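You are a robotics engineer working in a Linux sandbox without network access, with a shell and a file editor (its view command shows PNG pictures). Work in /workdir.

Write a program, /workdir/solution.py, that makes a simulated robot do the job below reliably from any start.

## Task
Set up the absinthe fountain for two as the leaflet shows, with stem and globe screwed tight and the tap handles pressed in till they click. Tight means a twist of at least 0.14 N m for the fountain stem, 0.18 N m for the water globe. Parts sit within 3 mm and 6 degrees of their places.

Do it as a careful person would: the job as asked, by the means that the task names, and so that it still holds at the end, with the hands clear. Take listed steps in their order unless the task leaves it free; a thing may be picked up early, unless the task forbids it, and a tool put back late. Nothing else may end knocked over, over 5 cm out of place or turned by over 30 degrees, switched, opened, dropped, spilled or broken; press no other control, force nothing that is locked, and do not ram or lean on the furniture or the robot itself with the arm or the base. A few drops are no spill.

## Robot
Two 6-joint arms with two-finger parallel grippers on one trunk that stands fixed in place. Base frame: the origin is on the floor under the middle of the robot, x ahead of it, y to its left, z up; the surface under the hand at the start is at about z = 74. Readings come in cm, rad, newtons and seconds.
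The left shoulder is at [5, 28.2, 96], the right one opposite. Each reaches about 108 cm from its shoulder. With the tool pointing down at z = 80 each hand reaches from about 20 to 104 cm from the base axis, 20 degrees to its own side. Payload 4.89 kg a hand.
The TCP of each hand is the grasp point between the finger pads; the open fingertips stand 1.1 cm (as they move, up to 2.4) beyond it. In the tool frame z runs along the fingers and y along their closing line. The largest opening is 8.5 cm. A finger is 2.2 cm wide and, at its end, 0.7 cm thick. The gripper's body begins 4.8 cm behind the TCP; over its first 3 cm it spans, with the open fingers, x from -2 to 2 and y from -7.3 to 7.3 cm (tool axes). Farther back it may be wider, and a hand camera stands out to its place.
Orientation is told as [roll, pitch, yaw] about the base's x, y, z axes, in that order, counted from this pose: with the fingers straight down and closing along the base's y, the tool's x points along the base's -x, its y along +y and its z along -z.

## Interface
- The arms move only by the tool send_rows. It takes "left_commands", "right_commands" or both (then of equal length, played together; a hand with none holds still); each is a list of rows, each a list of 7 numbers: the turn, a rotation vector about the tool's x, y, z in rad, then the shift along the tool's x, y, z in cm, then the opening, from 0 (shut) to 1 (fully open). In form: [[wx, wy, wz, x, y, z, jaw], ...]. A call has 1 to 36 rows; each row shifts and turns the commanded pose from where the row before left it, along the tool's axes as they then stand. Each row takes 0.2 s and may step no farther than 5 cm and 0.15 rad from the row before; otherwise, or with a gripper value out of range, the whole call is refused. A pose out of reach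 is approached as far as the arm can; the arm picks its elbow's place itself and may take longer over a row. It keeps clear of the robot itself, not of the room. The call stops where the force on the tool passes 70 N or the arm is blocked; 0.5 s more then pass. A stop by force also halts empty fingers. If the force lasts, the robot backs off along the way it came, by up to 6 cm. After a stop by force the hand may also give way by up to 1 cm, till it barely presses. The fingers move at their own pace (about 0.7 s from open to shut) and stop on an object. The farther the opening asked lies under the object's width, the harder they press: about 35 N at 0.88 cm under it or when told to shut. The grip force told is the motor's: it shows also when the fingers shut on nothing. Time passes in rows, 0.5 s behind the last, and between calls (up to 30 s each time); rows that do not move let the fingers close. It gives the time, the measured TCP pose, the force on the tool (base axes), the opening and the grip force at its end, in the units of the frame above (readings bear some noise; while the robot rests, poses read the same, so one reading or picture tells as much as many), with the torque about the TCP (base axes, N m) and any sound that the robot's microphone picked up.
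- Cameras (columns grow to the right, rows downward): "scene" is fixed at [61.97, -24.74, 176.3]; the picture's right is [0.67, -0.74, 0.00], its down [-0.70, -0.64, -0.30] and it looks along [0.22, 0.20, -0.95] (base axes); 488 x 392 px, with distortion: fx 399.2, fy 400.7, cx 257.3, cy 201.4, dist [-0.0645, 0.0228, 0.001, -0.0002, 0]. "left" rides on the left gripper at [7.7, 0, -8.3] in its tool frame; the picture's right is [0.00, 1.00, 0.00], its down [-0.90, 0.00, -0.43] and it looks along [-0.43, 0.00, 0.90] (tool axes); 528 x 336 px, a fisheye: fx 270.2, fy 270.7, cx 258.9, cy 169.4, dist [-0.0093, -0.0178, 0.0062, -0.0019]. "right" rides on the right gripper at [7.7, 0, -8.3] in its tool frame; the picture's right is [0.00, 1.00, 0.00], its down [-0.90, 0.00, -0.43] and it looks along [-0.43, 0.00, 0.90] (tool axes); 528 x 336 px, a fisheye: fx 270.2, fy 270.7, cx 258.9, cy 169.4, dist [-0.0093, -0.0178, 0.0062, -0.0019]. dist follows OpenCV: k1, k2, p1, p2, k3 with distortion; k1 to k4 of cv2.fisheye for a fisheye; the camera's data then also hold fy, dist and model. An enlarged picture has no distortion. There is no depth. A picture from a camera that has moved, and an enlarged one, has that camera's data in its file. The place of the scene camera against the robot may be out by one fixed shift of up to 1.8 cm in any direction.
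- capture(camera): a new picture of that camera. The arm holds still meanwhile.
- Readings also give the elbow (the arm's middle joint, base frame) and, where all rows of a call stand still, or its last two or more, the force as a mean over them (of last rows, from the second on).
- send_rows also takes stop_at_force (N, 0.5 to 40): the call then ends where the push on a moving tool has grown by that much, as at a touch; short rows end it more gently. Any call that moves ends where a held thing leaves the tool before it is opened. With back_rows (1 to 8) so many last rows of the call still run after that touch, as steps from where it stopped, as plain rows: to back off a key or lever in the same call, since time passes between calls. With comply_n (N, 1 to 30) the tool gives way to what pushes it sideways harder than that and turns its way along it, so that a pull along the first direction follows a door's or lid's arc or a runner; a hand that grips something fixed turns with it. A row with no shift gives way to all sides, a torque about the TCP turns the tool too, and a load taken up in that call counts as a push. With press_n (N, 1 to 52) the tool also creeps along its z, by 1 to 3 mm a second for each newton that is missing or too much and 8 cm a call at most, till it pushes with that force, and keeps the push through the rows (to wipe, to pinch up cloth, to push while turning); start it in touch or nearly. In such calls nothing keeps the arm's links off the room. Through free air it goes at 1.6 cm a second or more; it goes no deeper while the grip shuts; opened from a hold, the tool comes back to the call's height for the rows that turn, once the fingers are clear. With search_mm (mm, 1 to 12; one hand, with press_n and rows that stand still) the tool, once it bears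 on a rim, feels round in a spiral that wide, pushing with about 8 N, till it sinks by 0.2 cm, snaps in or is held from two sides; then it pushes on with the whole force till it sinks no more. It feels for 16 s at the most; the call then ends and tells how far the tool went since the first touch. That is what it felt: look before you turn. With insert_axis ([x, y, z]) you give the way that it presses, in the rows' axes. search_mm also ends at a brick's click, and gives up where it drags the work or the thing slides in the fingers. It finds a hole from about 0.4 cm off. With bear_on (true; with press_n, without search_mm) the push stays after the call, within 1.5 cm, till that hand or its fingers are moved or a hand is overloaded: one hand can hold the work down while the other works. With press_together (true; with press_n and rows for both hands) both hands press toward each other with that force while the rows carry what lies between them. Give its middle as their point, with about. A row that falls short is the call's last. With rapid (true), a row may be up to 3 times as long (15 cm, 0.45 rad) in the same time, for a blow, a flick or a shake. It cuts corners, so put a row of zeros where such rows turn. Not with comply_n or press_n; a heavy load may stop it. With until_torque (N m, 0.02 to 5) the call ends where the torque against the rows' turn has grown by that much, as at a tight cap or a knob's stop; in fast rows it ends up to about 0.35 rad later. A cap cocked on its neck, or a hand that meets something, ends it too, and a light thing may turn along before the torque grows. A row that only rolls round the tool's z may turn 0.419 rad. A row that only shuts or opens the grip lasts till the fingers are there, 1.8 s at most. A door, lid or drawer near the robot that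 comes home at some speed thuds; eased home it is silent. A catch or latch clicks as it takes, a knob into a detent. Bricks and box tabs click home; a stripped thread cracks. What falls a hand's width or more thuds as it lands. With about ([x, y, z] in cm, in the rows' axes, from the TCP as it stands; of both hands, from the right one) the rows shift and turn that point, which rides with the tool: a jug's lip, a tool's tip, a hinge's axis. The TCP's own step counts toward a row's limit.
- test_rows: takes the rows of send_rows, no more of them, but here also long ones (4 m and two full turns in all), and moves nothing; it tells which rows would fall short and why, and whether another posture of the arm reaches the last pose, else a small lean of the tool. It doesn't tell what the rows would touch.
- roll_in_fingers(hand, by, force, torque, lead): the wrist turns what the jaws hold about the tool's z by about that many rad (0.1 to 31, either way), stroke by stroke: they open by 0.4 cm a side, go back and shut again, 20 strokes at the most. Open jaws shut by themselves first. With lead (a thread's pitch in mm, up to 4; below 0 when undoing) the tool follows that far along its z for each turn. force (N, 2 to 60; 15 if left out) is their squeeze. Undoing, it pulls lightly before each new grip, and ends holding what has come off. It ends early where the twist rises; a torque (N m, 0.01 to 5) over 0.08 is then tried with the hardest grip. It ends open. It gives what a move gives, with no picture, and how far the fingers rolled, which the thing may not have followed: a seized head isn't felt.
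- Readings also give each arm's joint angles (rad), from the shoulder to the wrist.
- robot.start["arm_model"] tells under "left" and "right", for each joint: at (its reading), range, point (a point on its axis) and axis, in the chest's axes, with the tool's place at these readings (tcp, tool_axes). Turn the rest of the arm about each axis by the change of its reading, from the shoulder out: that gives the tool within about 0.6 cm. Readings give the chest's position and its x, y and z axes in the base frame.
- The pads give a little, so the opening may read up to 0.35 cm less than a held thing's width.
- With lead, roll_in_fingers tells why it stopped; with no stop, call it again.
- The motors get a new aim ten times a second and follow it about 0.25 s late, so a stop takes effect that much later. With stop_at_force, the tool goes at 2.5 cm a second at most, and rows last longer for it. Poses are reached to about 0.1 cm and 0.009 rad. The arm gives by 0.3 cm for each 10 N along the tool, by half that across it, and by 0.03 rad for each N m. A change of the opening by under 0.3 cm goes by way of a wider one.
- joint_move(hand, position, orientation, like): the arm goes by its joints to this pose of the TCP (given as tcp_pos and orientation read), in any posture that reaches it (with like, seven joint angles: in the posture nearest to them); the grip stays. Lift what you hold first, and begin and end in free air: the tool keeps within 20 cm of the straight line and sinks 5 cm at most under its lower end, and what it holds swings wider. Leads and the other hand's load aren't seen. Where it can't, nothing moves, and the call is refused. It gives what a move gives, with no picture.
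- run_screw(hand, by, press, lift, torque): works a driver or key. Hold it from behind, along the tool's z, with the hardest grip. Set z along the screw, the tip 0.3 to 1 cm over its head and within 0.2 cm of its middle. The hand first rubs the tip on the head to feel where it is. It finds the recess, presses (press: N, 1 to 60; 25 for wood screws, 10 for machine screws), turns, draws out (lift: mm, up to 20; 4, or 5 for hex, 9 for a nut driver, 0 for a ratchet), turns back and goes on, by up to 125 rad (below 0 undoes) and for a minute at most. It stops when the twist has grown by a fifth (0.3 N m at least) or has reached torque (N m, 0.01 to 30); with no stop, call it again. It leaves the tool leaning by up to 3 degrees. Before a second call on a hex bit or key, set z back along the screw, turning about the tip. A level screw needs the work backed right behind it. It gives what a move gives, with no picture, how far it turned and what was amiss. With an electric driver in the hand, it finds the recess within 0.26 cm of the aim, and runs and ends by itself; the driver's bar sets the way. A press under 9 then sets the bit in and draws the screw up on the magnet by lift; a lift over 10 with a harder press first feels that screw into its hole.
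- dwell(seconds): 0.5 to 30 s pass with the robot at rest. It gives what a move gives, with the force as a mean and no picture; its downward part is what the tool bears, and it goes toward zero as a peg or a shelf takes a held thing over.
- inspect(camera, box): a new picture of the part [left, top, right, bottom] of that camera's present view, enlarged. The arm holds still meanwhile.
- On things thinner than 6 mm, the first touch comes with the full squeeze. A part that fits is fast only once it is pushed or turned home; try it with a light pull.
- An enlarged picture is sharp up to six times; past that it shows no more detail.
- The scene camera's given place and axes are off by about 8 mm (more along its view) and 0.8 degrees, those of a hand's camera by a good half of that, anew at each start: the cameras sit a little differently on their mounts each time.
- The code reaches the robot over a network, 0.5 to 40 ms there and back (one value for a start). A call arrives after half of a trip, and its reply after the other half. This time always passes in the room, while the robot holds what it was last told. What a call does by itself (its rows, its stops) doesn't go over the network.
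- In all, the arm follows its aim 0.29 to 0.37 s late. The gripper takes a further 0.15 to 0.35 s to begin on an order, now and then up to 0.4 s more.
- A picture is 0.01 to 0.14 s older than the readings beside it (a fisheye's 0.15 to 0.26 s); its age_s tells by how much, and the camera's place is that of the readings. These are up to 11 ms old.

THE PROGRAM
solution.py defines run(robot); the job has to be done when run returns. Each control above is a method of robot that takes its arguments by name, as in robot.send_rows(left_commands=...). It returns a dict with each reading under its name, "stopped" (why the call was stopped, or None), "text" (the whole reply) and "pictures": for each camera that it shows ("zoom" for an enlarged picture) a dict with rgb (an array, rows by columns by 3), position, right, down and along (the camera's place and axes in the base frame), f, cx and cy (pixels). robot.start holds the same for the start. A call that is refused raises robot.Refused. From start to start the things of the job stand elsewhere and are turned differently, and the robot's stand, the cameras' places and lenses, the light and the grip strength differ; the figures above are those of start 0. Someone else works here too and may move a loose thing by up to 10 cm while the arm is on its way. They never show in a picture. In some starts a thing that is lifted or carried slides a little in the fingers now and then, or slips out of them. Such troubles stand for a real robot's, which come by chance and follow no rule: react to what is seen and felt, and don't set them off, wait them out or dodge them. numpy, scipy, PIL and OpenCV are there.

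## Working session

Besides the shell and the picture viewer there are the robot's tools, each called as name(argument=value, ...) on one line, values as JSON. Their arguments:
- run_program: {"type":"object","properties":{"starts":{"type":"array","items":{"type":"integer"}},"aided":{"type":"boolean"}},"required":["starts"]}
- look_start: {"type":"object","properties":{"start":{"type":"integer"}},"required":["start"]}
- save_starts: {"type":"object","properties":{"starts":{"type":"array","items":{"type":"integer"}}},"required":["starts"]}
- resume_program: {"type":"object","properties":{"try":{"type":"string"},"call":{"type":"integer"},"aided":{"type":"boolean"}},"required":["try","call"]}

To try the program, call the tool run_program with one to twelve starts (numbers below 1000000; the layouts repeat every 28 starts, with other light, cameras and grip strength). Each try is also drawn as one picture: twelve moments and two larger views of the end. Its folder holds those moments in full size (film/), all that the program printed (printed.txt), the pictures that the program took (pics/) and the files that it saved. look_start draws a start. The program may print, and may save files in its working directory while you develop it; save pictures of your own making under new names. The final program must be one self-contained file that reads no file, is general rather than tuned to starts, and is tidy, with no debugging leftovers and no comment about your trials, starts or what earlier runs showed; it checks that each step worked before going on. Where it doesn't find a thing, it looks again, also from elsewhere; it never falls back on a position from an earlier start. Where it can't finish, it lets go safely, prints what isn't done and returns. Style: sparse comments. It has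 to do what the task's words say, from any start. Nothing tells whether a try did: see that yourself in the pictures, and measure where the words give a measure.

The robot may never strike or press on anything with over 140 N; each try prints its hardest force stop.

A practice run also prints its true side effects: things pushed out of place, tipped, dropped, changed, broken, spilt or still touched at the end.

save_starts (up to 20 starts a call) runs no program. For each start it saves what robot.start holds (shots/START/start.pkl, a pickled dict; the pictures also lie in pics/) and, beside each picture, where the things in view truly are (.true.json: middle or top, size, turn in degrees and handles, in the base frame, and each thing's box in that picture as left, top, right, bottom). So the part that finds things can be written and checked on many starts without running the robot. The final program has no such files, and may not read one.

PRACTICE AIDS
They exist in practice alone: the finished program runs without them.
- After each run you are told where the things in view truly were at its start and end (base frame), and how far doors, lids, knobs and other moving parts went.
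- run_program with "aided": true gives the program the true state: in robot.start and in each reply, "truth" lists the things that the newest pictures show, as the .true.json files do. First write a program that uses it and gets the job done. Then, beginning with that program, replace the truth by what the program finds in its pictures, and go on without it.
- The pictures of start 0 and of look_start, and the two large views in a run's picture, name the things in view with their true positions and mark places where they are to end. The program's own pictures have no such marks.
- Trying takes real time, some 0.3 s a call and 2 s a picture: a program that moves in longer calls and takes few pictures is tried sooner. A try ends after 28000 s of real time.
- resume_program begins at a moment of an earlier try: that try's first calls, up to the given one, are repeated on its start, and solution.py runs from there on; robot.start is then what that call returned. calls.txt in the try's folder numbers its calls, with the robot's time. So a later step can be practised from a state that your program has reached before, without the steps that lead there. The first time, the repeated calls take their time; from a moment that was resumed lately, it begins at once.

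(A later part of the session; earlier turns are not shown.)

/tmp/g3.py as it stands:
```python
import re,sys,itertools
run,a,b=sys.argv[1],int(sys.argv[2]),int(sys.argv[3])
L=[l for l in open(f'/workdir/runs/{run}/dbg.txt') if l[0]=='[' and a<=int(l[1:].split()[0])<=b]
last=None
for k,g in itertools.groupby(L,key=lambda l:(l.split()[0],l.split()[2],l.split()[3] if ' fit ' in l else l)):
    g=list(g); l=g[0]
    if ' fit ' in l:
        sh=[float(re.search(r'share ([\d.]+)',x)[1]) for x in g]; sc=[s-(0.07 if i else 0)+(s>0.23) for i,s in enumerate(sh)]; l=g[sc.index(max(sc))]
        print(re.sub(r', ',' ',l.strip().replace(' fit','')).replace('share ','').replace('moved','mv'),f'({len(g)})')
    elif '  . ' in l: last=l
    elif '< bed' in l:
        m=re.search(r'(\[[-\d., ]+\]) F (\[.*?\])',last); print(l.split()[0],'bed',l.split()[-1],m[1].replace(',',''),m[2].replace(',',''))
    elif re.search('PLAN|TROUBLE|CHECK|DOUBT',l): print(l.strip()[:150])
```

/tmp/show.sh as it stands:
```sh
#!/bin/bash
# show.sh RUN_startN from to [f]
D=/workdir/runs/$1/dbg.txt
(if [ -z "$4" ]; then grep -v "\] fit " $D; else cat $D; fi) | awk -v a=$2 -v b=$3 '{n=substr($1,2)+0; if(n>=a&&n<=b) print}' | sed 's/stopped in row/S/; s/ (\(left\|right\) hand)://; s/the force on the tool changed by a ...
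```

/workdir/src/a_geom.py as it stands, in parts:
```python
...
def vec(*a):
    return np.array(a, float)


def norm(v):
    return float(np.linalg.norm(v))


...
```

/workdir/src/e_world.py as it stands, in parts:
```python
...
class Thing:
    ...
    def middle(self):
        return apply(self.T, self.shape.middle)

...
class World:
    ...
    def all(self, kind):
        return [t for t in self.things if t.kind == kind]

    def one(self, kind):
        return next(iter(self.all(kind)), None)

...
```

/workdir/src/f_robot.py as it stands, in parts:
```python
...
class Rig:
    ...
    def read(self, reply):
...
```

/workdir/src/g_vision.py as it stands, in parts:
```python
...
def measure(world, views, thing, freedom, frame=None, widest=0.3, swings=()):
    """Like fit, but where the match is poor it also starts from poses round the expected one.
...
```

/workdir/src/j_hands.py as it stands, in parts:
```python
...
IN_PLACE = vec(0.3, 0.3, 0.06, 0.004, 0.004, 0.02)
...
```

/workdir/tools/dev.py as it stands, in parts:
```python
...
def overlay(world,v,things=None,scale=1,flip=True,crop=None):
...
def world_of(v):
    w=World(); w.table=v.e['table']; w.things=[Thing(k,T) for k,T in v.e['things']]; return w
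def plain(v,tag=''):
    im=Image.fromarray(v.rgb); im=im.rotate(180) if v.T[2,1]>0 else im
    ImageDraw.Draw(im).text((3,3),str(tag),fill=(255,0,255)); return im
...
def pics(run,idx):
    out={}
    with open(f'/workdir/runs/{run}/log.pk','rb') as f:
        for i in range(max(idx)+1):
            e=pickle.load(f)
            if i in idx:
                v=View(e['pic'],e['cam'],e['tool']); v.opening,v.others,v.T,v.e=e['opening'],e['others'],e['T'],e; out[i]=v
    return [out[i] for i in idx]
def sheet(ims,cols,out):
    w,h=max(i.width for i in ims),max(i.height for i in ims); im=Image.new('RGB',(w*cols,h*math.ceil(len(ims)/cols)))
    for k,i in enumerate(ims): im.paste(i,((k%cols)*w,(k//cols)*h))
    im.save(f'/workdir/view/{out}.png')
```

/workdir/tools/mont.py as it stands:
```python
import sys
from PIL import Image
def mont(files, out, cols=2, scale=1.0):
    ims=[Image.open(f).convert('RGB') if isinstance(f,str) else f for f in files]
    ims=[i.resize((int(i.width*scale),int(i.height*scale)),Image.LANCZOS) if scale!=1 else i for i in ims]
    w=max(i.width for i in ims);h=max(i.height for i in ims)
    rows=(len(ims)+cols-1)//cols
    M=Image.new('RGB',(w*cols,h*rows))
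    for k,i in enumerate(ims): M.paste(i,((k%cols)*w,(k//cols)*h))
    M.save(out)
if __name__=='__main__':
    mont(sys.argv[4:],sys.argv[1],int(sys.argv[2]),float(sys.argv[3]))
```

```bash
cd /workdir; export OMP_NUM_THREADS=1; cat > /tmp/t1.py <<'E'
exec(open('/workdir/tools/dev.py').read())
V=pics('016_start16',list(range(136,142)))
w=world_of(V[0])
ims=[overlay(w,v,scale=1) for v in V]
sheet(ims,3,'s16')
V2=pics('016_start16',[190,191,192,193,194,195])
sheet([plain(v,i) for i,v in enumerate(V+V2)],4,'s16')
E
timeout 200 python /tmp/t1.py; grep "^\[573 " runs/016_start16/dbg.txt | cut -c1-140 | awk 'NR%3==1'
```

```text
[573 1226s]   . r 24  [41.03, -23.56, 123.94] F [-0.2, -0.0, -0.1] T [-0.05, -0.03, -0.02] w 8.49 0.0  
[573 1226s] fit glass [140, 141] share 0.20 moved [0.44, 0.08, 0.0] 0.3deg err [-2.62, 4.44, 0.02] yaw 0 tilt 0.0/0
[573 1226s] fit glass [140, 141] share 0.17 moved [-0.36, -0.54, -0.0] 2.2deg err [-2.21, 4.41, 0.02] yaw 0 tilt 0.0/0
[573 1226s] fit glass [140, 141] share 0.18 moved [0.42, -0.49, 0.0] 0.1deg err [-2.63, 4.47, 0.02] yaw 0 tilt 0.0/0
[573 1226s] fit glass [140, 141] share 0.03 moved [-0.41, -0.0, -0.0] 0.5deg err [-1.42, 2.08, -0.01] yaw 0 tilt 0.0/0
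[573 1226s] fit glass [140, 141] share 0.02 moved [0.21, 0.06, 0.0] 2.8deg err [-1.4, 1.55, -0.01] yaw 0 tilt 0.0/0
[573 1226s] fit glass [140, 141] share 0.03 moved [-0.09, 0.1, 0.0] 0.9deg err [-1.1, 1.59, -0.01] yaw 0 tilt 0.0/0
[573 1226s] fit glass [140, 141] share 0.08 moved [0.4, 0.05, -0.0] 0.4deg err [1.07, 5.12, -0.0] yaw 0 tilt 0.0/0
[573 1226s] fit glass [140, 141] share 0.07 moved [0.55, -0.18, 0.0] 1.5deg err [1.22, 5.49, -0.0] yaw 0 tilt 0.0/0
[573 1226s] fit glass [140, 141] share 0.05 moved [0.49, -0.09, -0.0] 7.9deg err [0.57, 4.38, -0.01] yaw 0 tilt 0.0/0
[573 1226s] fit glass [140, 141] share 0.10 moved [0.51, 0.02, -0.06] 3.7deg err [1.18, 5.09, -0.07] yaw 0 tilt 3.3/0
[573 1226s] fit glass [140, 141] share 0.27 moved [0.06, 0.07, -0.01] 3.6deg err [-2.38, 4.37, -0.03] yaw 0 tilt 1.1/0
[573 1226s] fit glass [140, 141] share 0.22 moved [-0.51, -0.08, -0.0] 0.8deg err [-2.3, 4.3, -0.03] yaw 0 tilt 1.1/0
[573 1226s] fit glass [140, 141] share 0.25 moved [0.08, 0.52, -0.0] 11.5deg err [-2.31, 4.29, -0.03] yaw 0 tilt 1.1/0
[573 1226s] fit glass [140, 141] share 0.11 moved [-0.17, 0.26, -0.0] 6.7deg err [-1.95, 4.04, -0.03] yaw 0 tilt 1.1/0
```

View /workdir/view/s16.png

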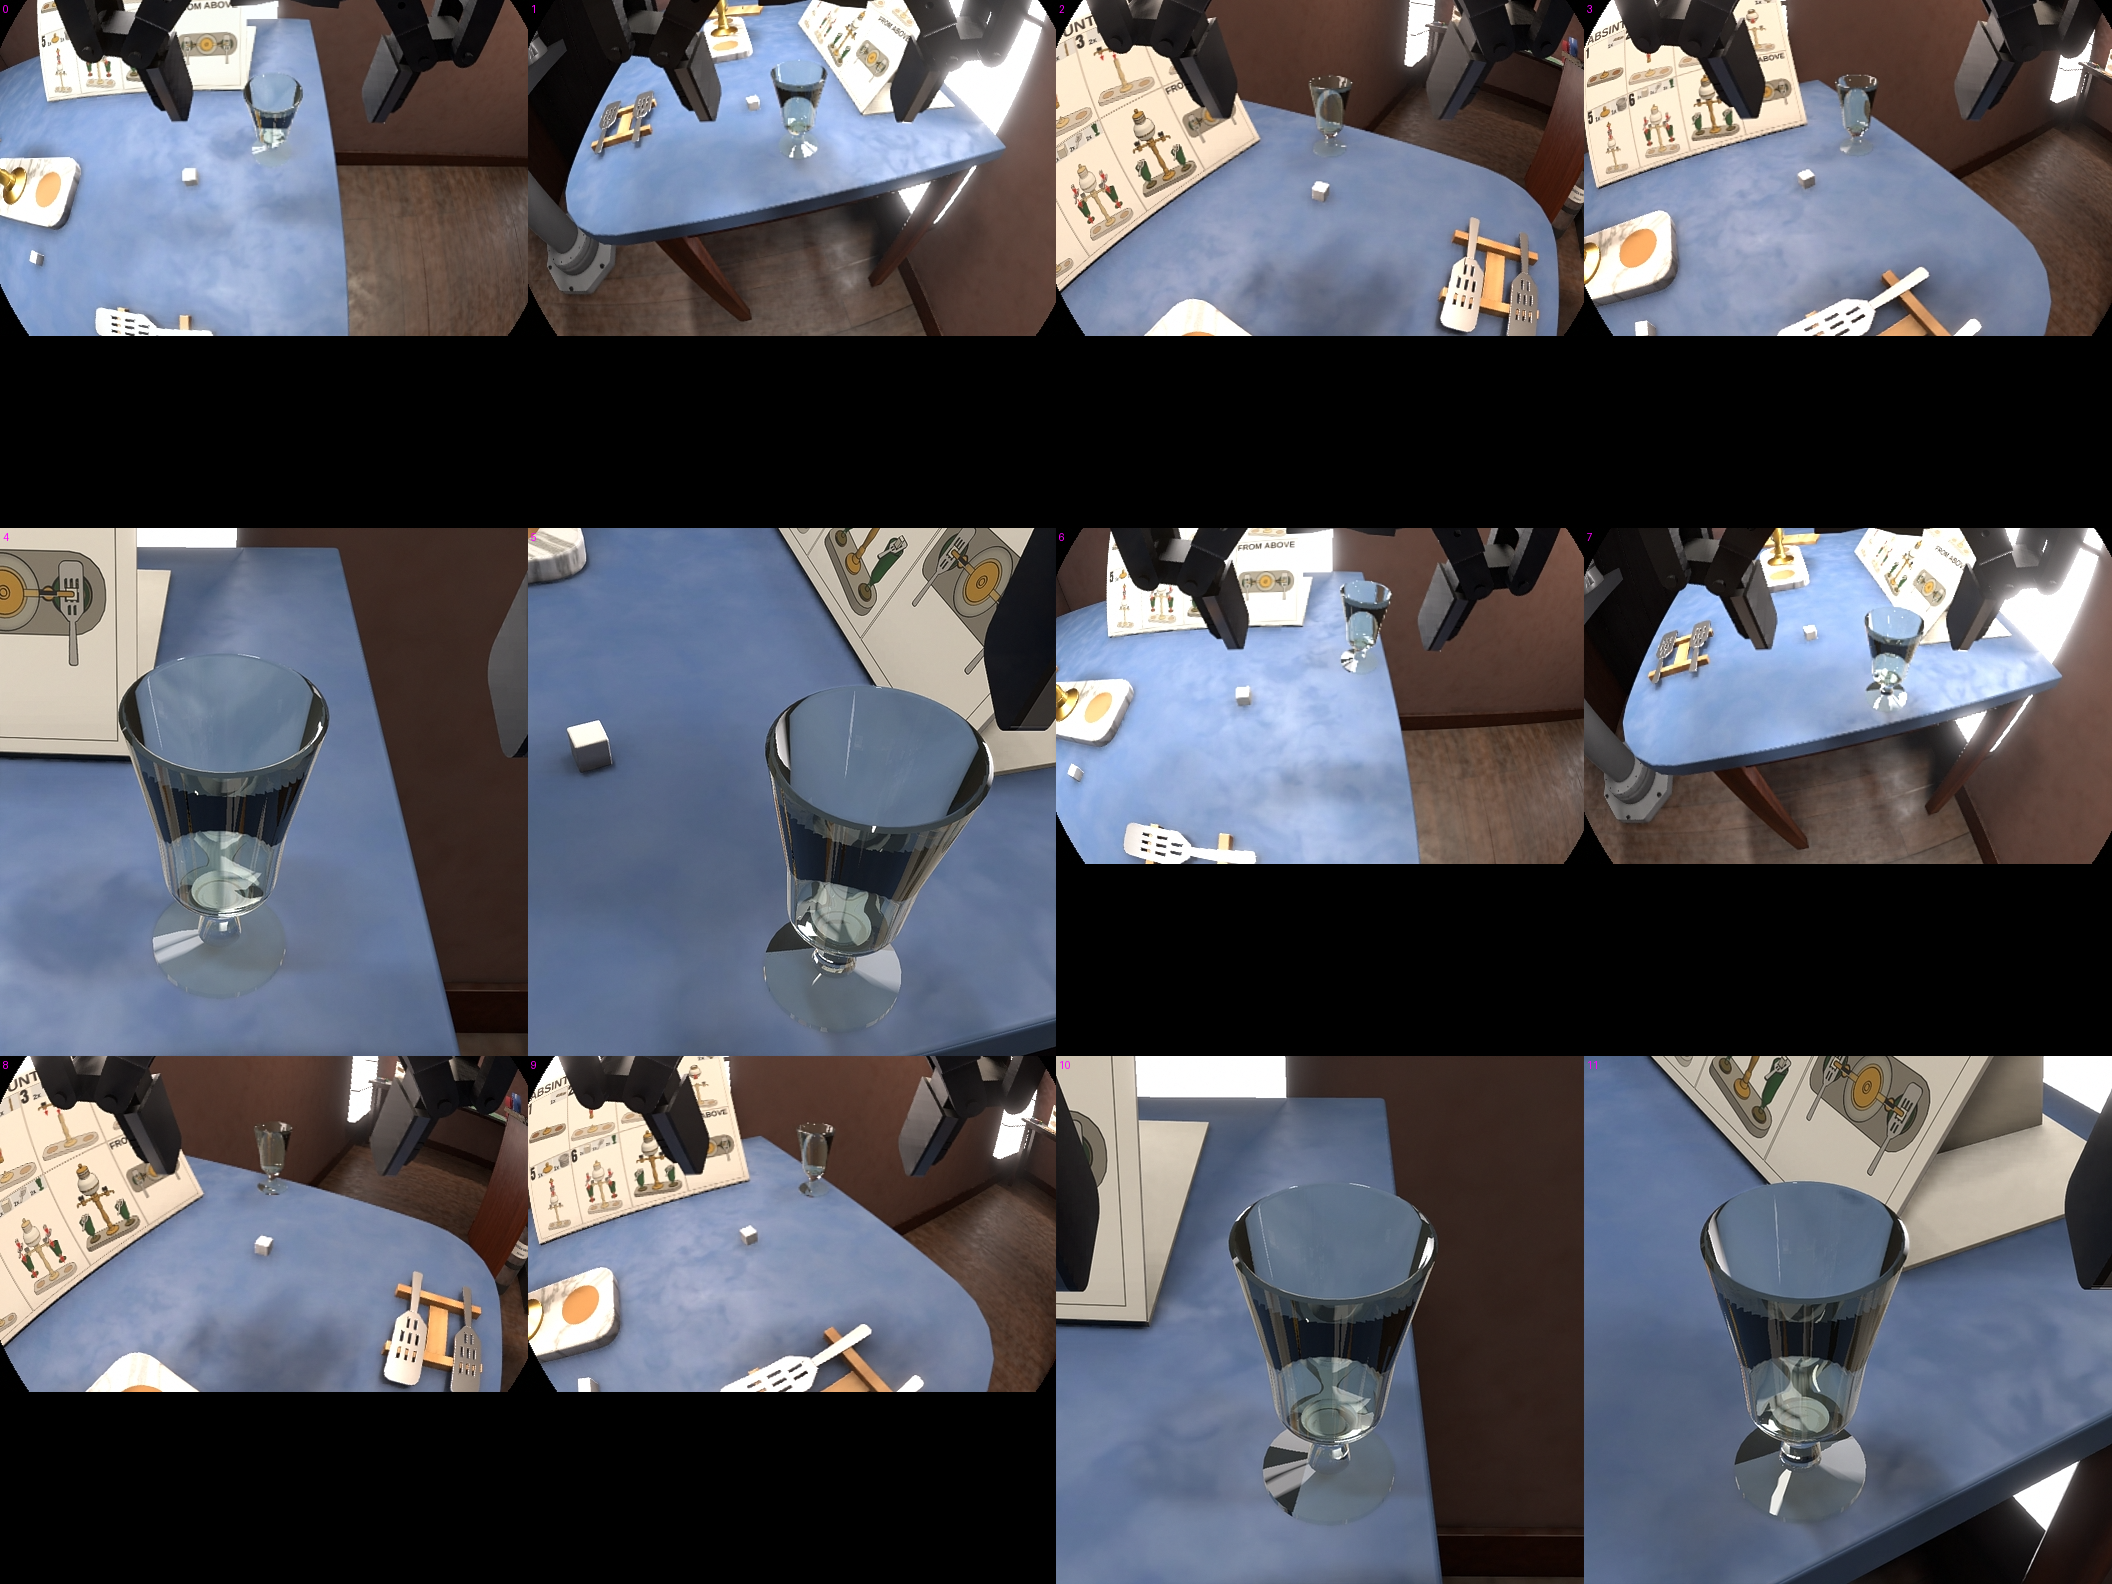

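```bash
cd /workdir; for s in 9 13 14 15 16 18; do echo == $s; grep -E "CHECK|TROUBLE|review" runs/016_start$s/dbg.txt | sed 's/seen True //; s/< CHECK //; s/, / /g' | awk '/glass|spoon|sugar|review|TROUBLE/' | cut -c1-110; done
```

```text
== 9
[421 992s] glass done True miss [0.06 -0.06 0.04] [0.1 -0.1 -0.0]
[472 1094s] glass done True miss [0.08 -0.08 0.02] [0.7 -0.1 0.0]
[503 1149s] spoon done True miss [-0.11 -0.04 0.05] [-0.0 0.2 -0.4]
[531 1204s] spoon done True miss [-0.04 -0.1 -0.0] [0.1 0.3 0.2]
[560 1268s] sugar done False miss [-0.2 -0.11 -0.03] [-0.1 -0.2 1.7]
[571 1292s] sugar done False miss [-0.13 0.12 -0.12] [-0.0 -0.3 -3.4]
[592 1335s] sugar done True miss [0.01 0.07 -0.08] [0.0 -0.4 1.6]
[625 1397s] sugar done True miss [-0.02 0.08 -0.02] [-0.2 -0.0 -0.6]
[625 1397s] > review
[644 1410s] glass done True miss [0.16 -0.04 0.02] [-0.0 -0.3 -0.0]
[646 1410s] glass done True miss [0.15 0.07 0.04] [0.2 -0.3 0.0]
[648 1410s] spoon done True miss [-0.05 -0.04 -0.03] [-0.1 0.2 -0.4]
[650 1410s] spoon done True miss [-0.08 -0.07 -0.04] [0.3 0.4 0.2]
[652 1410s] sugar done True miss [0.02 0.19 -0.05] [0.0 -0.4 1.9]
[654 1410s] sugar done True miss [-0.1 0.01 -0.0] [-0.1 -0.0 -1.1]
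== 13
[338 836s] TROUBLE basket the basket was not between the fingers as planned
[450 1065s] glass done True miss [0.01 -0.04 0.02] [0.0 -0.1 0.0]
[480 1117s] glass done True miss [0.04 0.09 0.05] [0.0 -0.1 -0.0]
[509 1174s] spoon done True miss [-0.07 0.01 0.04] [-0.0 0.4 0.5]
[535 1224s] spoon done True miss [0.02 0.03 0.04] [0.0 -0.2 0.4]
[563 1282s] sugar done True miss [-0.01 -0.12 -0.09] [-0.4 0.1 -1.3]
[591 1332s] sugar done False miss [-0.23 0.07 -0.09] [0.3 -0.2 -2.5]
[602 1352s] sugar done False miss [-0.29 0.09 -0.07] [0.1 -0.3 0.1]
[636 1410s] sugar done True miss [-0.1 0.06 -0.07] [0.1 -0.3 -2.0]
[636 1410s] > review
[655 1422s] glass done True miss [0.2 0.12 0.05] [0.1 0.1 -0.0]
[657 1422s] glass done True miss [0.14 0.08 0.09] [0.0 -0.1 -0.0]
[659 1422s] spoon done True miss [-0.06 0.14 0.02] [-0.1 -0.1 0.4]
[661 1422s] spoon done True miss [0.02 0.02 -0.03] [-0.1 -0.5 -0.7]
[663 1422s] sugar done True miss [-0.09 0.0 -0.04] [-0.4 0.1 -4.8]
[665 1422s] sugar done True miss [-0.2 0.12 -0.01] [0.1 -0.3 2.6]
== 14
[476 1036s] glass done False miss [-0.17 0.02 0.07] [0.7 -0.1 -0.0]
[486 1056s] glass done False miss [-0.15 0.02 0.1] [0.7 0.3 0.0]
[523 1120s] glass done True miss [-0.15 0.01 0.04] [0.9 0.0 -0.0]
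[560 1184s] glass done False miss [-0.13 0.14 0.03] [0.7 0.6 0.0]
[570 1201s] glass done False miss [-0.2 0.21 0.08] [0.6 0.7 0.0]
[602 1255s] glass done True miss [0.02 0.14 0.09] [0.5 0.5 0.0]
[645 1327s] spoon done False miss [0.07 0.21 0.02] [-0.1 0.1 -0.0]
[656 1347s] spoon done False miss [0.14 0.11 -0.03] [0.2 0.5 -0.1]
[679 1391s] spoon done True miss [-0.05 0.17 0.03] [0.5 0.1 1.1]
[714 1450s] spoon done True miss [0.01 -0.12 0.01] [0.0 -0.1 -0.1]
[728 1484s] TROUBLE sugar the sugar was not between the fingers as planned
[775 1585s] sugar done False miss [0.03 -0.27 -0.05] [-0.3 0.0 -1.1]
[786 1606s] sugar done False miss [-0.0 -0.34 -0.03] [-0.3 0.0 1.3]
[807 1645s] sugar done True miss [0.04 -0.02 -0.03] [-0.1 -0.2 -0.3]
[838 1701s] sugar done True miss [0.0 -0.04 -0.06] [-0.4 -0.2 -0.6]
[838 1701s] > review
[857 1712s] glass done True miss [-0.14 0.13 0.05] [0.7 0.3 0.0]
[859 1712s] glass done True miss [-0.03 0.16 0.04] [0.4 -0.1 0.0]
[861 1712s] spoon done True miss [-0.01 -0.04 -0.06] [0.2 0.0 1.6]
[863 1712s] spoon done False miss [0.17 -0.29 -0.05] [0.1 -0.0 -0.3]
[865 1712s] sugar done True miss [0.14 0.02 -0.02] [-0.1 -0.2 0.5]
[867 1712s] sugar done True miss [-0.06 0.01 -0.04] [-0.4 -0.2 -2.3]
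[875 1737s] spoon done False miss [0.03 -0.33 -0.06] [-0.3 0.2 -0.1]
[906 1807s] spoon done False miss [0.04 -0.3 -0.07] [0.4 0.2 0.6]
[930 1849s] spoon done True miss [0.03 0.05 0.01] [0.0 -0.1 -0.2]
[964 1908s] sugar done True miss [0.13 -0.09 -0.06] [0.2 -0.1 0.5]
== 15
[443 1022s] glass done True miss [-0.06 0.05 0.01] [0.4 -0.0 -0.0]
[475 1083s] glass done True miss [-0.07 0.04 0.04] [0.1 -0.2 0.0]
[500 1131s] spoon done True miss [-0.06 -0.01 0.0] [-0.1 -0.0 0.3]
[532 1189s] spoon done True miss [-0.05 -0.08 0.03] [0.2 0.1 0.1]
[564 1248s] sugar done True miss [-0.01 0.05 -0.08] [0.3 0.2 -1.4]
[595 1310s] sugar done True miss [0.03 -0.06 -0.07] [-0.2 -0.2 0.1]
[595 1310s] > review
[614 1322s] glass done True miss [-0.04 -0.01 0.05] [0.1 -0.2 0.0]
[616 1322s] glass done True miss [-0.08 0.04 -0.02] [0.0 -0.3 0.0]
[618 1322s] spoon done True miss [-0.06 -0.03 -0.03] [-0.0 0.1 0.1]
[620 1322s] spoon done True miss [-0.16 -0.12 0.03] [0.3 -0.0 0.3]
[622 1322s] sugar done True miss [-0.06 0.05 -0.08] [0.3 0.2 2.5]
[624 1322s] sugar done True miss [0.05 -0.09 -0.04] [-0.2 -0.2 0.0]
== 16
[540 1149s] glass done True miss [-0.08 -0.03 0.01] [0.0 0.3 -0.0]
[552 1176s] TROUBLE glass the glass slipped out of the fingers
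[729 1731s] glass done False miss [-0.2 0.11 -0.03] [0.2 0.0 -0.0]
[739 1752s] glass done False miss [-0.2 0.09 -0.01] [-0.0 0.4 0.0]
[764 1800s] glass done False miss [-0.2 0.14 -0.03] [0.2 -0.2 -0.0]
[774 1820s] glass done False miss [-0.2 0.12 -0.01] [0.0 0.2 0.0]
[796 1864s] glass done True miss [-0.16 0.09 0.0] [0.1 -0.3 -0.0]
[828 1922s] spoon done True miss [-0.01 0.03 0.05] [0.0 -0.1 0.2]
[843 1951s] TROUBLE spoon the spoon slipped out of the fingers
[871 2024s] TROUBLE spoon the spoon slipped out of the fingers
[919 2129s] spoon done True miss [0.03 -0.02 0.03] [-0.1 0.0 -0.0]
[950 2188s] sugar done True miss [-0.03 -0.05 -0.09] [-0.3 0.2 -0.8]
[980 2240s] sugar done True miss [0.11 0.02 -0.08] [0.4 -0.1 -1.2]
[980 2240s] > review
[999 2251s] glass done True miss [-0.13 0.0 -0.0] [-0.1 0.4 0.0]
[1001 2251s] glass done True miss [-0.07 0.09 -0.03] [0.2 0.0 -0.0]
[1003 2251s] spoon done True miss [0.12 0.07 0.05] [0.0 -0.2 0.2]
[1005 2251s] spoon done True miss [0.01 -0.04 0.04] [-0.2 -0.0 -0.0]
[1007 2251s] sugar done True miss [0.03 -0.02 -0.11] [-0.4 0.2 -1.6]
[1009 2251s] sugar done True miss [0.1 0.02 -0.07] [0.3 -0.1 -1.3]
== 18
[428 980s] glass done True miss [-0.1 0.01 -0.01] [0.0 -0.2 0.0]
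[460 1034s] glass done True miss [-0.04 0.03 0.02] [0.1 0.2 -0.0]
[490 1088s] spoon done True miss [-0.06 -0.02 0.03] [0.2 0.2 0.2]
[521 1142s] spoon done True miss [0.01 -0.05 -0.01] [-0.1 0.1 -0.1]
[556 1211s] sugar done True miss [0.05 -0.01 -0.07] [-0.2 -0.4 -1.9]
[588 1266s] sugar done True miss [0.0 0.14 -0.07] [0.2 0.3 -0.6]
[588 1266s] > review
[607 1278s] glass done True miss [-0.02 0.11 -0.03] [-0.0 -0.2 0.0]
[609 1278s] glass done True miss [-0.06 0.01 0.05] [0.2 0.1 -0.0]
[611 1278s] spoon done True miss [-0.2 0.01 0.03] [0.3 0.1 0.3]
[613 1278s] spoon done True miss [0.12 -0.04 -0.05] [-0.1 0.1 -0.2]
[615 1278s] sugar done True miss [0.09 0.03 -0.03] [-0.2 -0.4 -1.1]
[617 1278s] sugar done True miss [-0.04 0.14 -0.03] [0.2 0.3 2.4]
```

```bash
cd /workdir; python /tmp/g3.py 016_start16 712 797 | cut -c1-140; /tmp/show.sh 016_start16 720 729
```

```text
[712 1701s] glass [196] 0.61 mv [-0.1 -0.1 0.0] 5.3deg err [-0.04 -0.04 0.03] yaw 0 tilt 0.0/0 (1)
[720 1720s] glass [197 198] 0.60 mv [0.11 -0.02 0.05] 1.0deg err [0.11 -0.11 0.02] yaw 0 tilt 1.0/0 (1)
[720 1720s] base [197 198] 0.64 mv [0.06 -0.08 0.02] 0.2deg err [0.04 -0.05 0.02] yaw -0 tilt 0.2/0 (1)
[723 1722s] glass [199 200] 0.56 mv [0.01 -0.03 -0.02] 0.4deg err [0.05 -0.19 0.1] yaw 0 tilt 0.4/1 (1)
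[723 1722s] base [199 200] 0.62 mv [0.01 -0.03 -0.01] 0.2deg err [0.05 -0.09 0.01] yaw -0 tilt 0.4/0 (1)
[725 bed 0.06 [90.26 -1.87 86.86] [0.3 -0.9 0.2]
[729 1731s] base [201 202] 0.65 mv [-0.02 0.03 0.02] 0.2deg err [0.03 -0.06 0.03] yaw -0 tilt 0.5/0 (1)
[729 1731s] glass [201 202] 0.49 mv [-0.2 0.11 -0.03] 1.8deg err [-0.02 -0.03 0.01] yaw 0 tilt 0.6/0 (3)
[729 1731s] < CHECK glass seen True done False miss [-0.2, 0.11, -0.03] [0.2, 0.0, -0.0]
[735 1742s] base [205 206] 0.67 mv [0.06 0.06 -0.0] 0.0deg err [0.06 -0.0 -0.0] yaw 0 tilt 0.0/0 (1)
[739 1752s] base [207 208] 0.58 mv [0.01 0.12 -0.01] 0.2deg err [0.01 0.06 -0.01] yaw 0 tilt 0.2/0 (1)
[739 1752s] glass [207 208] 0.53 mv [-0.0 -0.03 0.02] 0.9deg err [-0.05 0.06 -0.02] yaw 0 tilt 0.5/0 (1)
[739 1752s] < CHECK glass seen True done False miss [-0.2, 0.09, -0.01] [-0.0, 0.4, 0.0]
[741 1761s] PLAN glass right pitch 54 flip hold 0 True at [90.3, -1.1, 81.1] wall 2379 cpu 210
[743 1768s] glass [209] 0.58 mv [-0.04 -0.13 0.0] 8.5deg err [-0.09 -0.07 -0.02] yaw 0 tilt 0.5/0 (1)
[751 1784s] glass [210 211] 0.53 mv [0.19 0.01 0.03] 2.1deg err [0.04 -0.07 0.03] yaw 0 tilt 2.0/0 (1)
[751 1784s] base [210 211] 0.54 mv [0.0 -0.12 0.01] 0.3deg err [0.01 -0.06 0.0] yaw 0 tilt 0.3/0 (1)
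[758 1791s] glass [212 213] 0.58 mv [-0.04 -0.03 -0.0] 0.6deg err [0.03 -0.09 0.09] yaw 0 tilt 0.8/2 (1)
[758 1791s] base [212 213] 0.61 mv [0.02 0.01 -0.02] 0.2deg err [0.03 -0.05 -0.01] yaw 0 tilt 0.5/0 (1)
[760 bed 0.09 [90.28 -1.76 86.86] [-1.0 0.4 0.1]
[764 1800s] base [214 215] 0.66 mv [-0.01 0.04 0.0] 0.1deg err [0.02 -0.01 -0.01] yaw 0 tilt 0.6/0 (1)
[764 1800s] glass [214 215] 0.54 mv [-0.2 0.14 -0.03] 1.5deg err [-0.0 0.04 -0.05] yaw 0 tilt 0.5/0 (1)
[764 1800s] < CHECK glass seen True done False miss [-0.2, 0.14, -0.03] [0.2, -0.2, -0.0]
[770 1811s] base [218 219] 0.66 mv [-0.03 0.05 -0.0] 0.0deg err [-0.03 0.05 -0.0] yaw 0 tilt 0.0/0 (1)
[774 1820s] base [220 221] 0.61 mv [0.03 0.05 -0.03] 0.3deg err [0.02 0.05 -0.03] yaw 0 tilt 0.2/0 (1)
[774 1820s] glass [220 221] 0.54 mv [-0.0 -0.02 0.02] 0.6deg err [-0.02 0.09 -0.03] yaw 0 tilt 0.4/0 (1)
[774 1820s] < CHECK glass seen True done False miss [-0.2, 0.12, -0.01] [0.0, 0.2, 0.0]
[776 1830s] PLAN glass right pitch 54 flip hold 0 True at [90.3, -1.1, 81.1] wall 2472 cpu 214
[778 1837s] glass [222] 0.57 mv [-0.06 -0.08 0.0] 10.1deg err [-0.08 0.01 -0.03] yaw 0 tilt 0.4/0 (1)
[786 1852s] glass [223 224] 0.63 mv [0.09 -0.06 0.04] 1.1deg err [0.02 -0.1 0.04] yaw 0 tilt 0.7/0 (1)
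[786 1852s] base [223 224] 0.63 mv [0.02 -0.12 -0.0] 0.3deg err [0.04 -0.07 -0.03] yaw -0 tilt 0.3/0 (1)
[789 1854s] glass [225 226] 0.62 mv [0.01 -0.01 0.0] 0.2deg err [0.06 -0.04 0.01] yaw 0 tilt 0.1/1 (1)
[789 1854s] base [225 226] 0.63 mv [-0.0 -0.01 -0.01] 0.1deg err [0.04 -0.07 -0.04] yaw -0 tilt 0.4/0 (1)
[792 bed 0.118 [90.3 -1.87 86.78] [-0.2 0.0 0.6]
[796 1864s] base [227 228] 0.68 mv [0.01 0.03 -0.01] 0.1deg err [0.04 -0.04 -0.04] yaw -0 tilt 0.5/0 (1)
[796 1864s] glass [227 228] 0.58 mv [-0.16 0.09 0.0] 0.4deg err [0.03 -0.03 -0.05] yaw 0 tilt 0.4/0 (1)
[796 1864s] < CHECK glass seen True done True miss [-0.16, 0.09, 0.0] [0.1, -0.3, -0.0]
[721 1722s] . r 4 f5 [90.18 -1.82 87.37] F [-0.2 0.1 -1.3] T [-0.03 -0.02 0.02] w 5.77 25.0 
[721 1722s] > measure_load
[724 1723s] . r 3 f5 [90.2 -1.82 87.14] F [-0.1 -0.1 -1.6] T [-0.03 0.0 -0.03] w 5.77 24.1 
[724 1723s] > bed
[725 1725s] . r 10 f3 [90.26 -1.87 86.86] F [0.3 -0.9 0.2] T [-0.03 -0.07 0.0] w 5.77 24.4 S 8 
[725 1725s] < bed 0.06
[725 1725s] > let_go
[726 1727s] . r 1 [90.27 -1.87 86.86] F [-0.0 -0.0 -0.1] T [0.01 -0.05 0.0] w 8.52 0.0 
[727 1731s] . r 17 f2.5 [87.42 -6.87 91.07] F [-0.2 -0.2 0.1] T [0.01 0.03 0.03] w 8.52 0.0 
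[727 1731s] > check
[729 1731s] < CHECK glass seen True done False miss [-0.2 0.11 -0.03] [0.2 0.0 -0.0]
```

```bash
cd /workdir; python /tmp/g3.py 016_start14 455 603 | cut -c1-140
```

```text
[460 bed 0.134 [84.94 -7.27 86.85] [-1.2 -0.2 0.1]
[465 bed 0.168 [85.23 -7.25 86.89] [-0.7 0.2 0.3]
[472 bed 0.163 [85.03 -7.21 86.88] [-0.3 0.2 0.5]
[476 1036s] base [123 124] 0.58 mv [0.04 -0.03 0.01] 0.1deg err [-0.01 0.14 -0.03] yaw 0 tilt 0.2/0 (1)
[476 1036s] glass [123 124] 0.53 mv [-0.17 0.02 0.07] 1.1deg err [0.01 0.08 0.03] yaw 0 tilt 0.5/0 (1)
[476 1036s] < CHECK glass seen True done False miss [-0.17, 0.02, 0.07] [0.7, -0.1, -0.0]
[482 1046s] base [127 128] 0.59 mv [-0.0 -0.04 0.0] 0.1deg err [-0.03 0.09 0.0] yaw 0 tilt 0.0/0 (1)
[486 1056s] base [129 130] 0.56 mv [-0.0 -0.06 -0.04] 0.1deg err [-0.02 0.08 -0.04] yaw 0 tilt 0.1/0 (1)
[486 1056s] glass [129 130] 0.52 mv [0.02 -0.0 0.03] 1.6deg err [0.02 0.02 0.06] yaw 0 tilt 0.7/0 (1)
[486 1056s] < CHECK glass seen True done False miss [-0.15, 0.02, 0.1] [0.7, 0.3, 0.0]
[488 1066s] PLAN glass left pitch 54  hold 0 True at [84.7, -7.8, 81.2] wall 1440 cpu 113
[490 1072s] glass [131] 0.51 mv [0.0 0.11 -0.0] 0.6deg err [0.02 0.13 0.06] yaw 0 tilt 0.7/0 (1)
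[498 1088s] glass [132 133] 0.53 mv [-0.03 -0.08 0.06] 1.1deg err [-0.05 -0.02 0.12] yaw 0 tilt 0.8/1 (1)
[498 1088s] base [132 133] 0.60 mv [-0.01 0.1 -0.02] 0.0deg err [-0.04 0.17 -0.06] yaw 0 tilt 0.2/0 (1)
[505 1094s] glass [134 135] 0.46 mv [0.03 0.01 -0.01] 0.6deg err [-0.03 0.01 0.15] yaw 0 tilt 0.6/1 (17)
[505 1094s] base [134 135] 0.59 mv [0.01 -0.01 0.0] 0.1deg err [-0.03 0.16 -0.06] yaw 0 tilt 0.2/0 (1)
[511 bed 0.175 [85.04 -7.32 86.88] [-0.2 0.3 0.9]
[519 bed 0.204 [85.0 -7.29 86.91] [0.5 0.2 0.2]
[523 1120s] base [136 137] 0.56 mv [0.02 -0.02 0.02] 0.1deg err [-0.0 0.14 -0.04] yaw 0 tilt 0.3/0 (1)
[523 1120s] glass [136 137] 0.50 mv [-0.15 0.01 0.04] 1.0deg err [-0.06 -0.02 0.01] yaw 0 tilt 0.7/0 (9)
[523 1120s] < CHECK glass seen True done True miss [-0.15, 0.01, 0.04] [0.9, 0.0, -0.0]
[529 1130s] base [140 141] 0.64 mv [0.0 -0.06 -0.0] 0.1deg err [-0.01 0.07 -0.0] yaw 0 tilt 0.0/0 (1)
[529 1130s] PLAN glass left pitch 46  hold 0 True at [42.6, -12.9, 79.3] wall 1526 cpu 119
[531 1138s] glass [142] 0.38 mv [0.23 -0.03 -0.01] 1.9deg err [0.16 -0.02 -0.0] yaw 0 tilt 0.0/0 (9)
[539 1157s] glass [143 144] 0.56 mv [-0.06 0.14 0.12] 0.8deg err [-0.02 -0.03 0.13] yaw 0 tilt 0.9/0 (1)
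[539 1157s] base [143 144] 0.53 mv [-0.03 0.01 -0.02] 0.2deg err [-0.04 0.14 -0.02] yaw 0 tilt 0.2/0 (1)
[544 1162s] glass [145 146] 0.53 mv [0.01 -0.04 -0.02] 0.4deg err [-0.0 -0.04 0.18] yaw 0 tilt 0.2/0 (1)
[544 1162s] base [145 146] 0.53 mv [0.0 0.03 0.02] 0.2deg err [-0.04 0.17 -0.0] yaw 0 tilt 0.3/0 (1)
[550 bed 0.11 [65.28 -7.09 86.95] [-0.4 -0.2 0.2]
[556 bed 0.104 [65.11 -6.95 86.94] [-0.2 -0.3 -1.1]
[560 1184s] base [147 148] 0.53 mv [0.03 -0.04 0.0] 0.1deg err [-0.01 0.13 -0.0] yaw 0 tilt 0.3/0 (1)
[560 1184s] glass [147 148] 0.51 mv [-0.12 0.14 0.03] 2.8deg err [0.07 -0.03 0.03] yaw 0 tilt 0.6/0 (1)
[560 1184s] < CHECK glass seen True done False miss [-0.13, 0.14, 0.03] [0.7, 0.6, 0.0]
[566 1192s] base [151 152] 0.58 mv [-0.01 -0.03 0.01] 0.2deg err [-0.02 0.09 0.01] yaw 0 tilt 0.0/0 (1)
[570 1201s] base [153 154] 0.57 mv [0.06 -0.08 -0.01] 0.1deg err [0.05 0.04 -0.01] yaw 0 tilt 0.1/0 (1)
[570 1201s] glass [153 154] 0.51 mv [-0.07 0.08 0.05] 0.6deg err [0.06 -0.07 0.08] yaw 0 tilt 0.8/0 (1)
[570 1201s] < CHECK glass seen True done False miss [-0.2, 0.21, 0.08] [0.6, 0.7, 0.0]
[572 1209s] PLAN glass left pitch 46  hold 0 True at [65.4, -7.4, 81.2] wall 1620 cpu 124
[574 1214s] glass [155] 0.54 mv [-0.16 0.14 0.01] 8.0deg err [-0.09 0.06 0.09] yaw 0 tilt 0.8/0 (1)
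[582 1230s] glass [156 157] 0.56 mv [0.1 -0.17 0.05] 1.1deg err [-0.02 -0.06 0.13] yaw 0 tilt 1.0/1 (1)
[582 1230s] base [156 157] 0.54 mv [-0.02 0.04 -0.06] 0.1deg err [0.03 0.08 -0.07] yaw 0 tilt 0.1/0 (1)
[586 1234s] glass [158 159] 0.55 mv [0.02 -0.04 -0.02] 0.3deg err [-0.03 -0.08 0.14] yaw 0 tilt 0.3/1 (1)
[586 1234s] base [158 159] 0.54 mv [-0.01 0.03 0.01] 0.3deg err [0.02 0.1 -0.06] yaw 1 tilt 0.1/0 (1)
[594 bed 0.158 [65.14 -7.01 87.02] [0.1 0.4 1.3]
[598 bed 0.198 [65.04 -6.93 87.06] [0.1 0.4 1.3]
[602 1255s] base [160 161] 0.55 mv [-0.02 -0.03 0.02] 0.3deg err [-0.0 0.07 -0.04] yaw 0 tilt 0.2/0 (1)
[602 1255s] glass [160 161] 0.52 mv [0.02 0.14 0.08] 1.5deg err [0.02 -0.02 0.03] yaw 0 tilt 0.6/0 (1)
[602 1255s] < CHECK glass seen True done True miss [0.02, 0.14, 0.09] [0.5, 0.5, 0.0]
```

```bash
cd /workdir; export OMP_NUM_THREADS=1; cat > /tmp/t1.py <<'E'
exec(open('/workdir/tools/dev.py').read())
V=pics('016_start14',[145,146,147,148])
ims=[]
for k in (0,2):
    vs=V[k:k+2]; w=world_of(vs[1]); b=w.one('base')
    print([ (u['name'],u['centre'],u['yaw']) for u in vs[1].e['truth'] if 'base' in u['name'] or 'glass' in u['name']])
    print(measure(w,vs,b,IN_PLACE,widest=0.2),b.middle())
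    g=min(w.all('glass'),key=lambda t:norm(t.middle()-(65.3,-7.4,81)))
    print(measure(w,vs,g,vec(.3,.3,.3,.01,.01,.15),widest=.25),g.middle())
    ims+=[overlay(w,v,[b,g],scale=1.8) for v in vs]
print(vs[1].e['truth'][0])
sheet(ims,2,'s14')
E
timeout 200 python /tmp/t1.py
```

```text
[('fountain base', [75.2, -7.7, 76.6], 179.0), ('absinthe glass', [84.8, -7.7, 81.1], 50.0), ('absinthe glass', [65.5, -7.4, 81.5], -133.0)]
0.5287572866274063 [75.16  -7.529 76.598]
0.5307655258977055 [65.496 -7.433 81.679]
[('fountain base', [75.2, -7.7, 76.6], 179.0), ('absinthe glass', [84.8, -7.7, 81.1], 50.0), ('absinthe glass', [65.3, -7.3, 81.1], -133.0)]
0.5255986271228746 [75.19  -7.568 76.599]
0.5144071960825698 [65.368 -7.336 81.139]
{'name': 'fountain base', 'centre': [75.2, -7.7, 76.6], 'size': [29.0, 11.0, 5.2], 'yaw': 179.0, 'tilt': 0, 'foot_top_z': [74.0, 79.2]}
```

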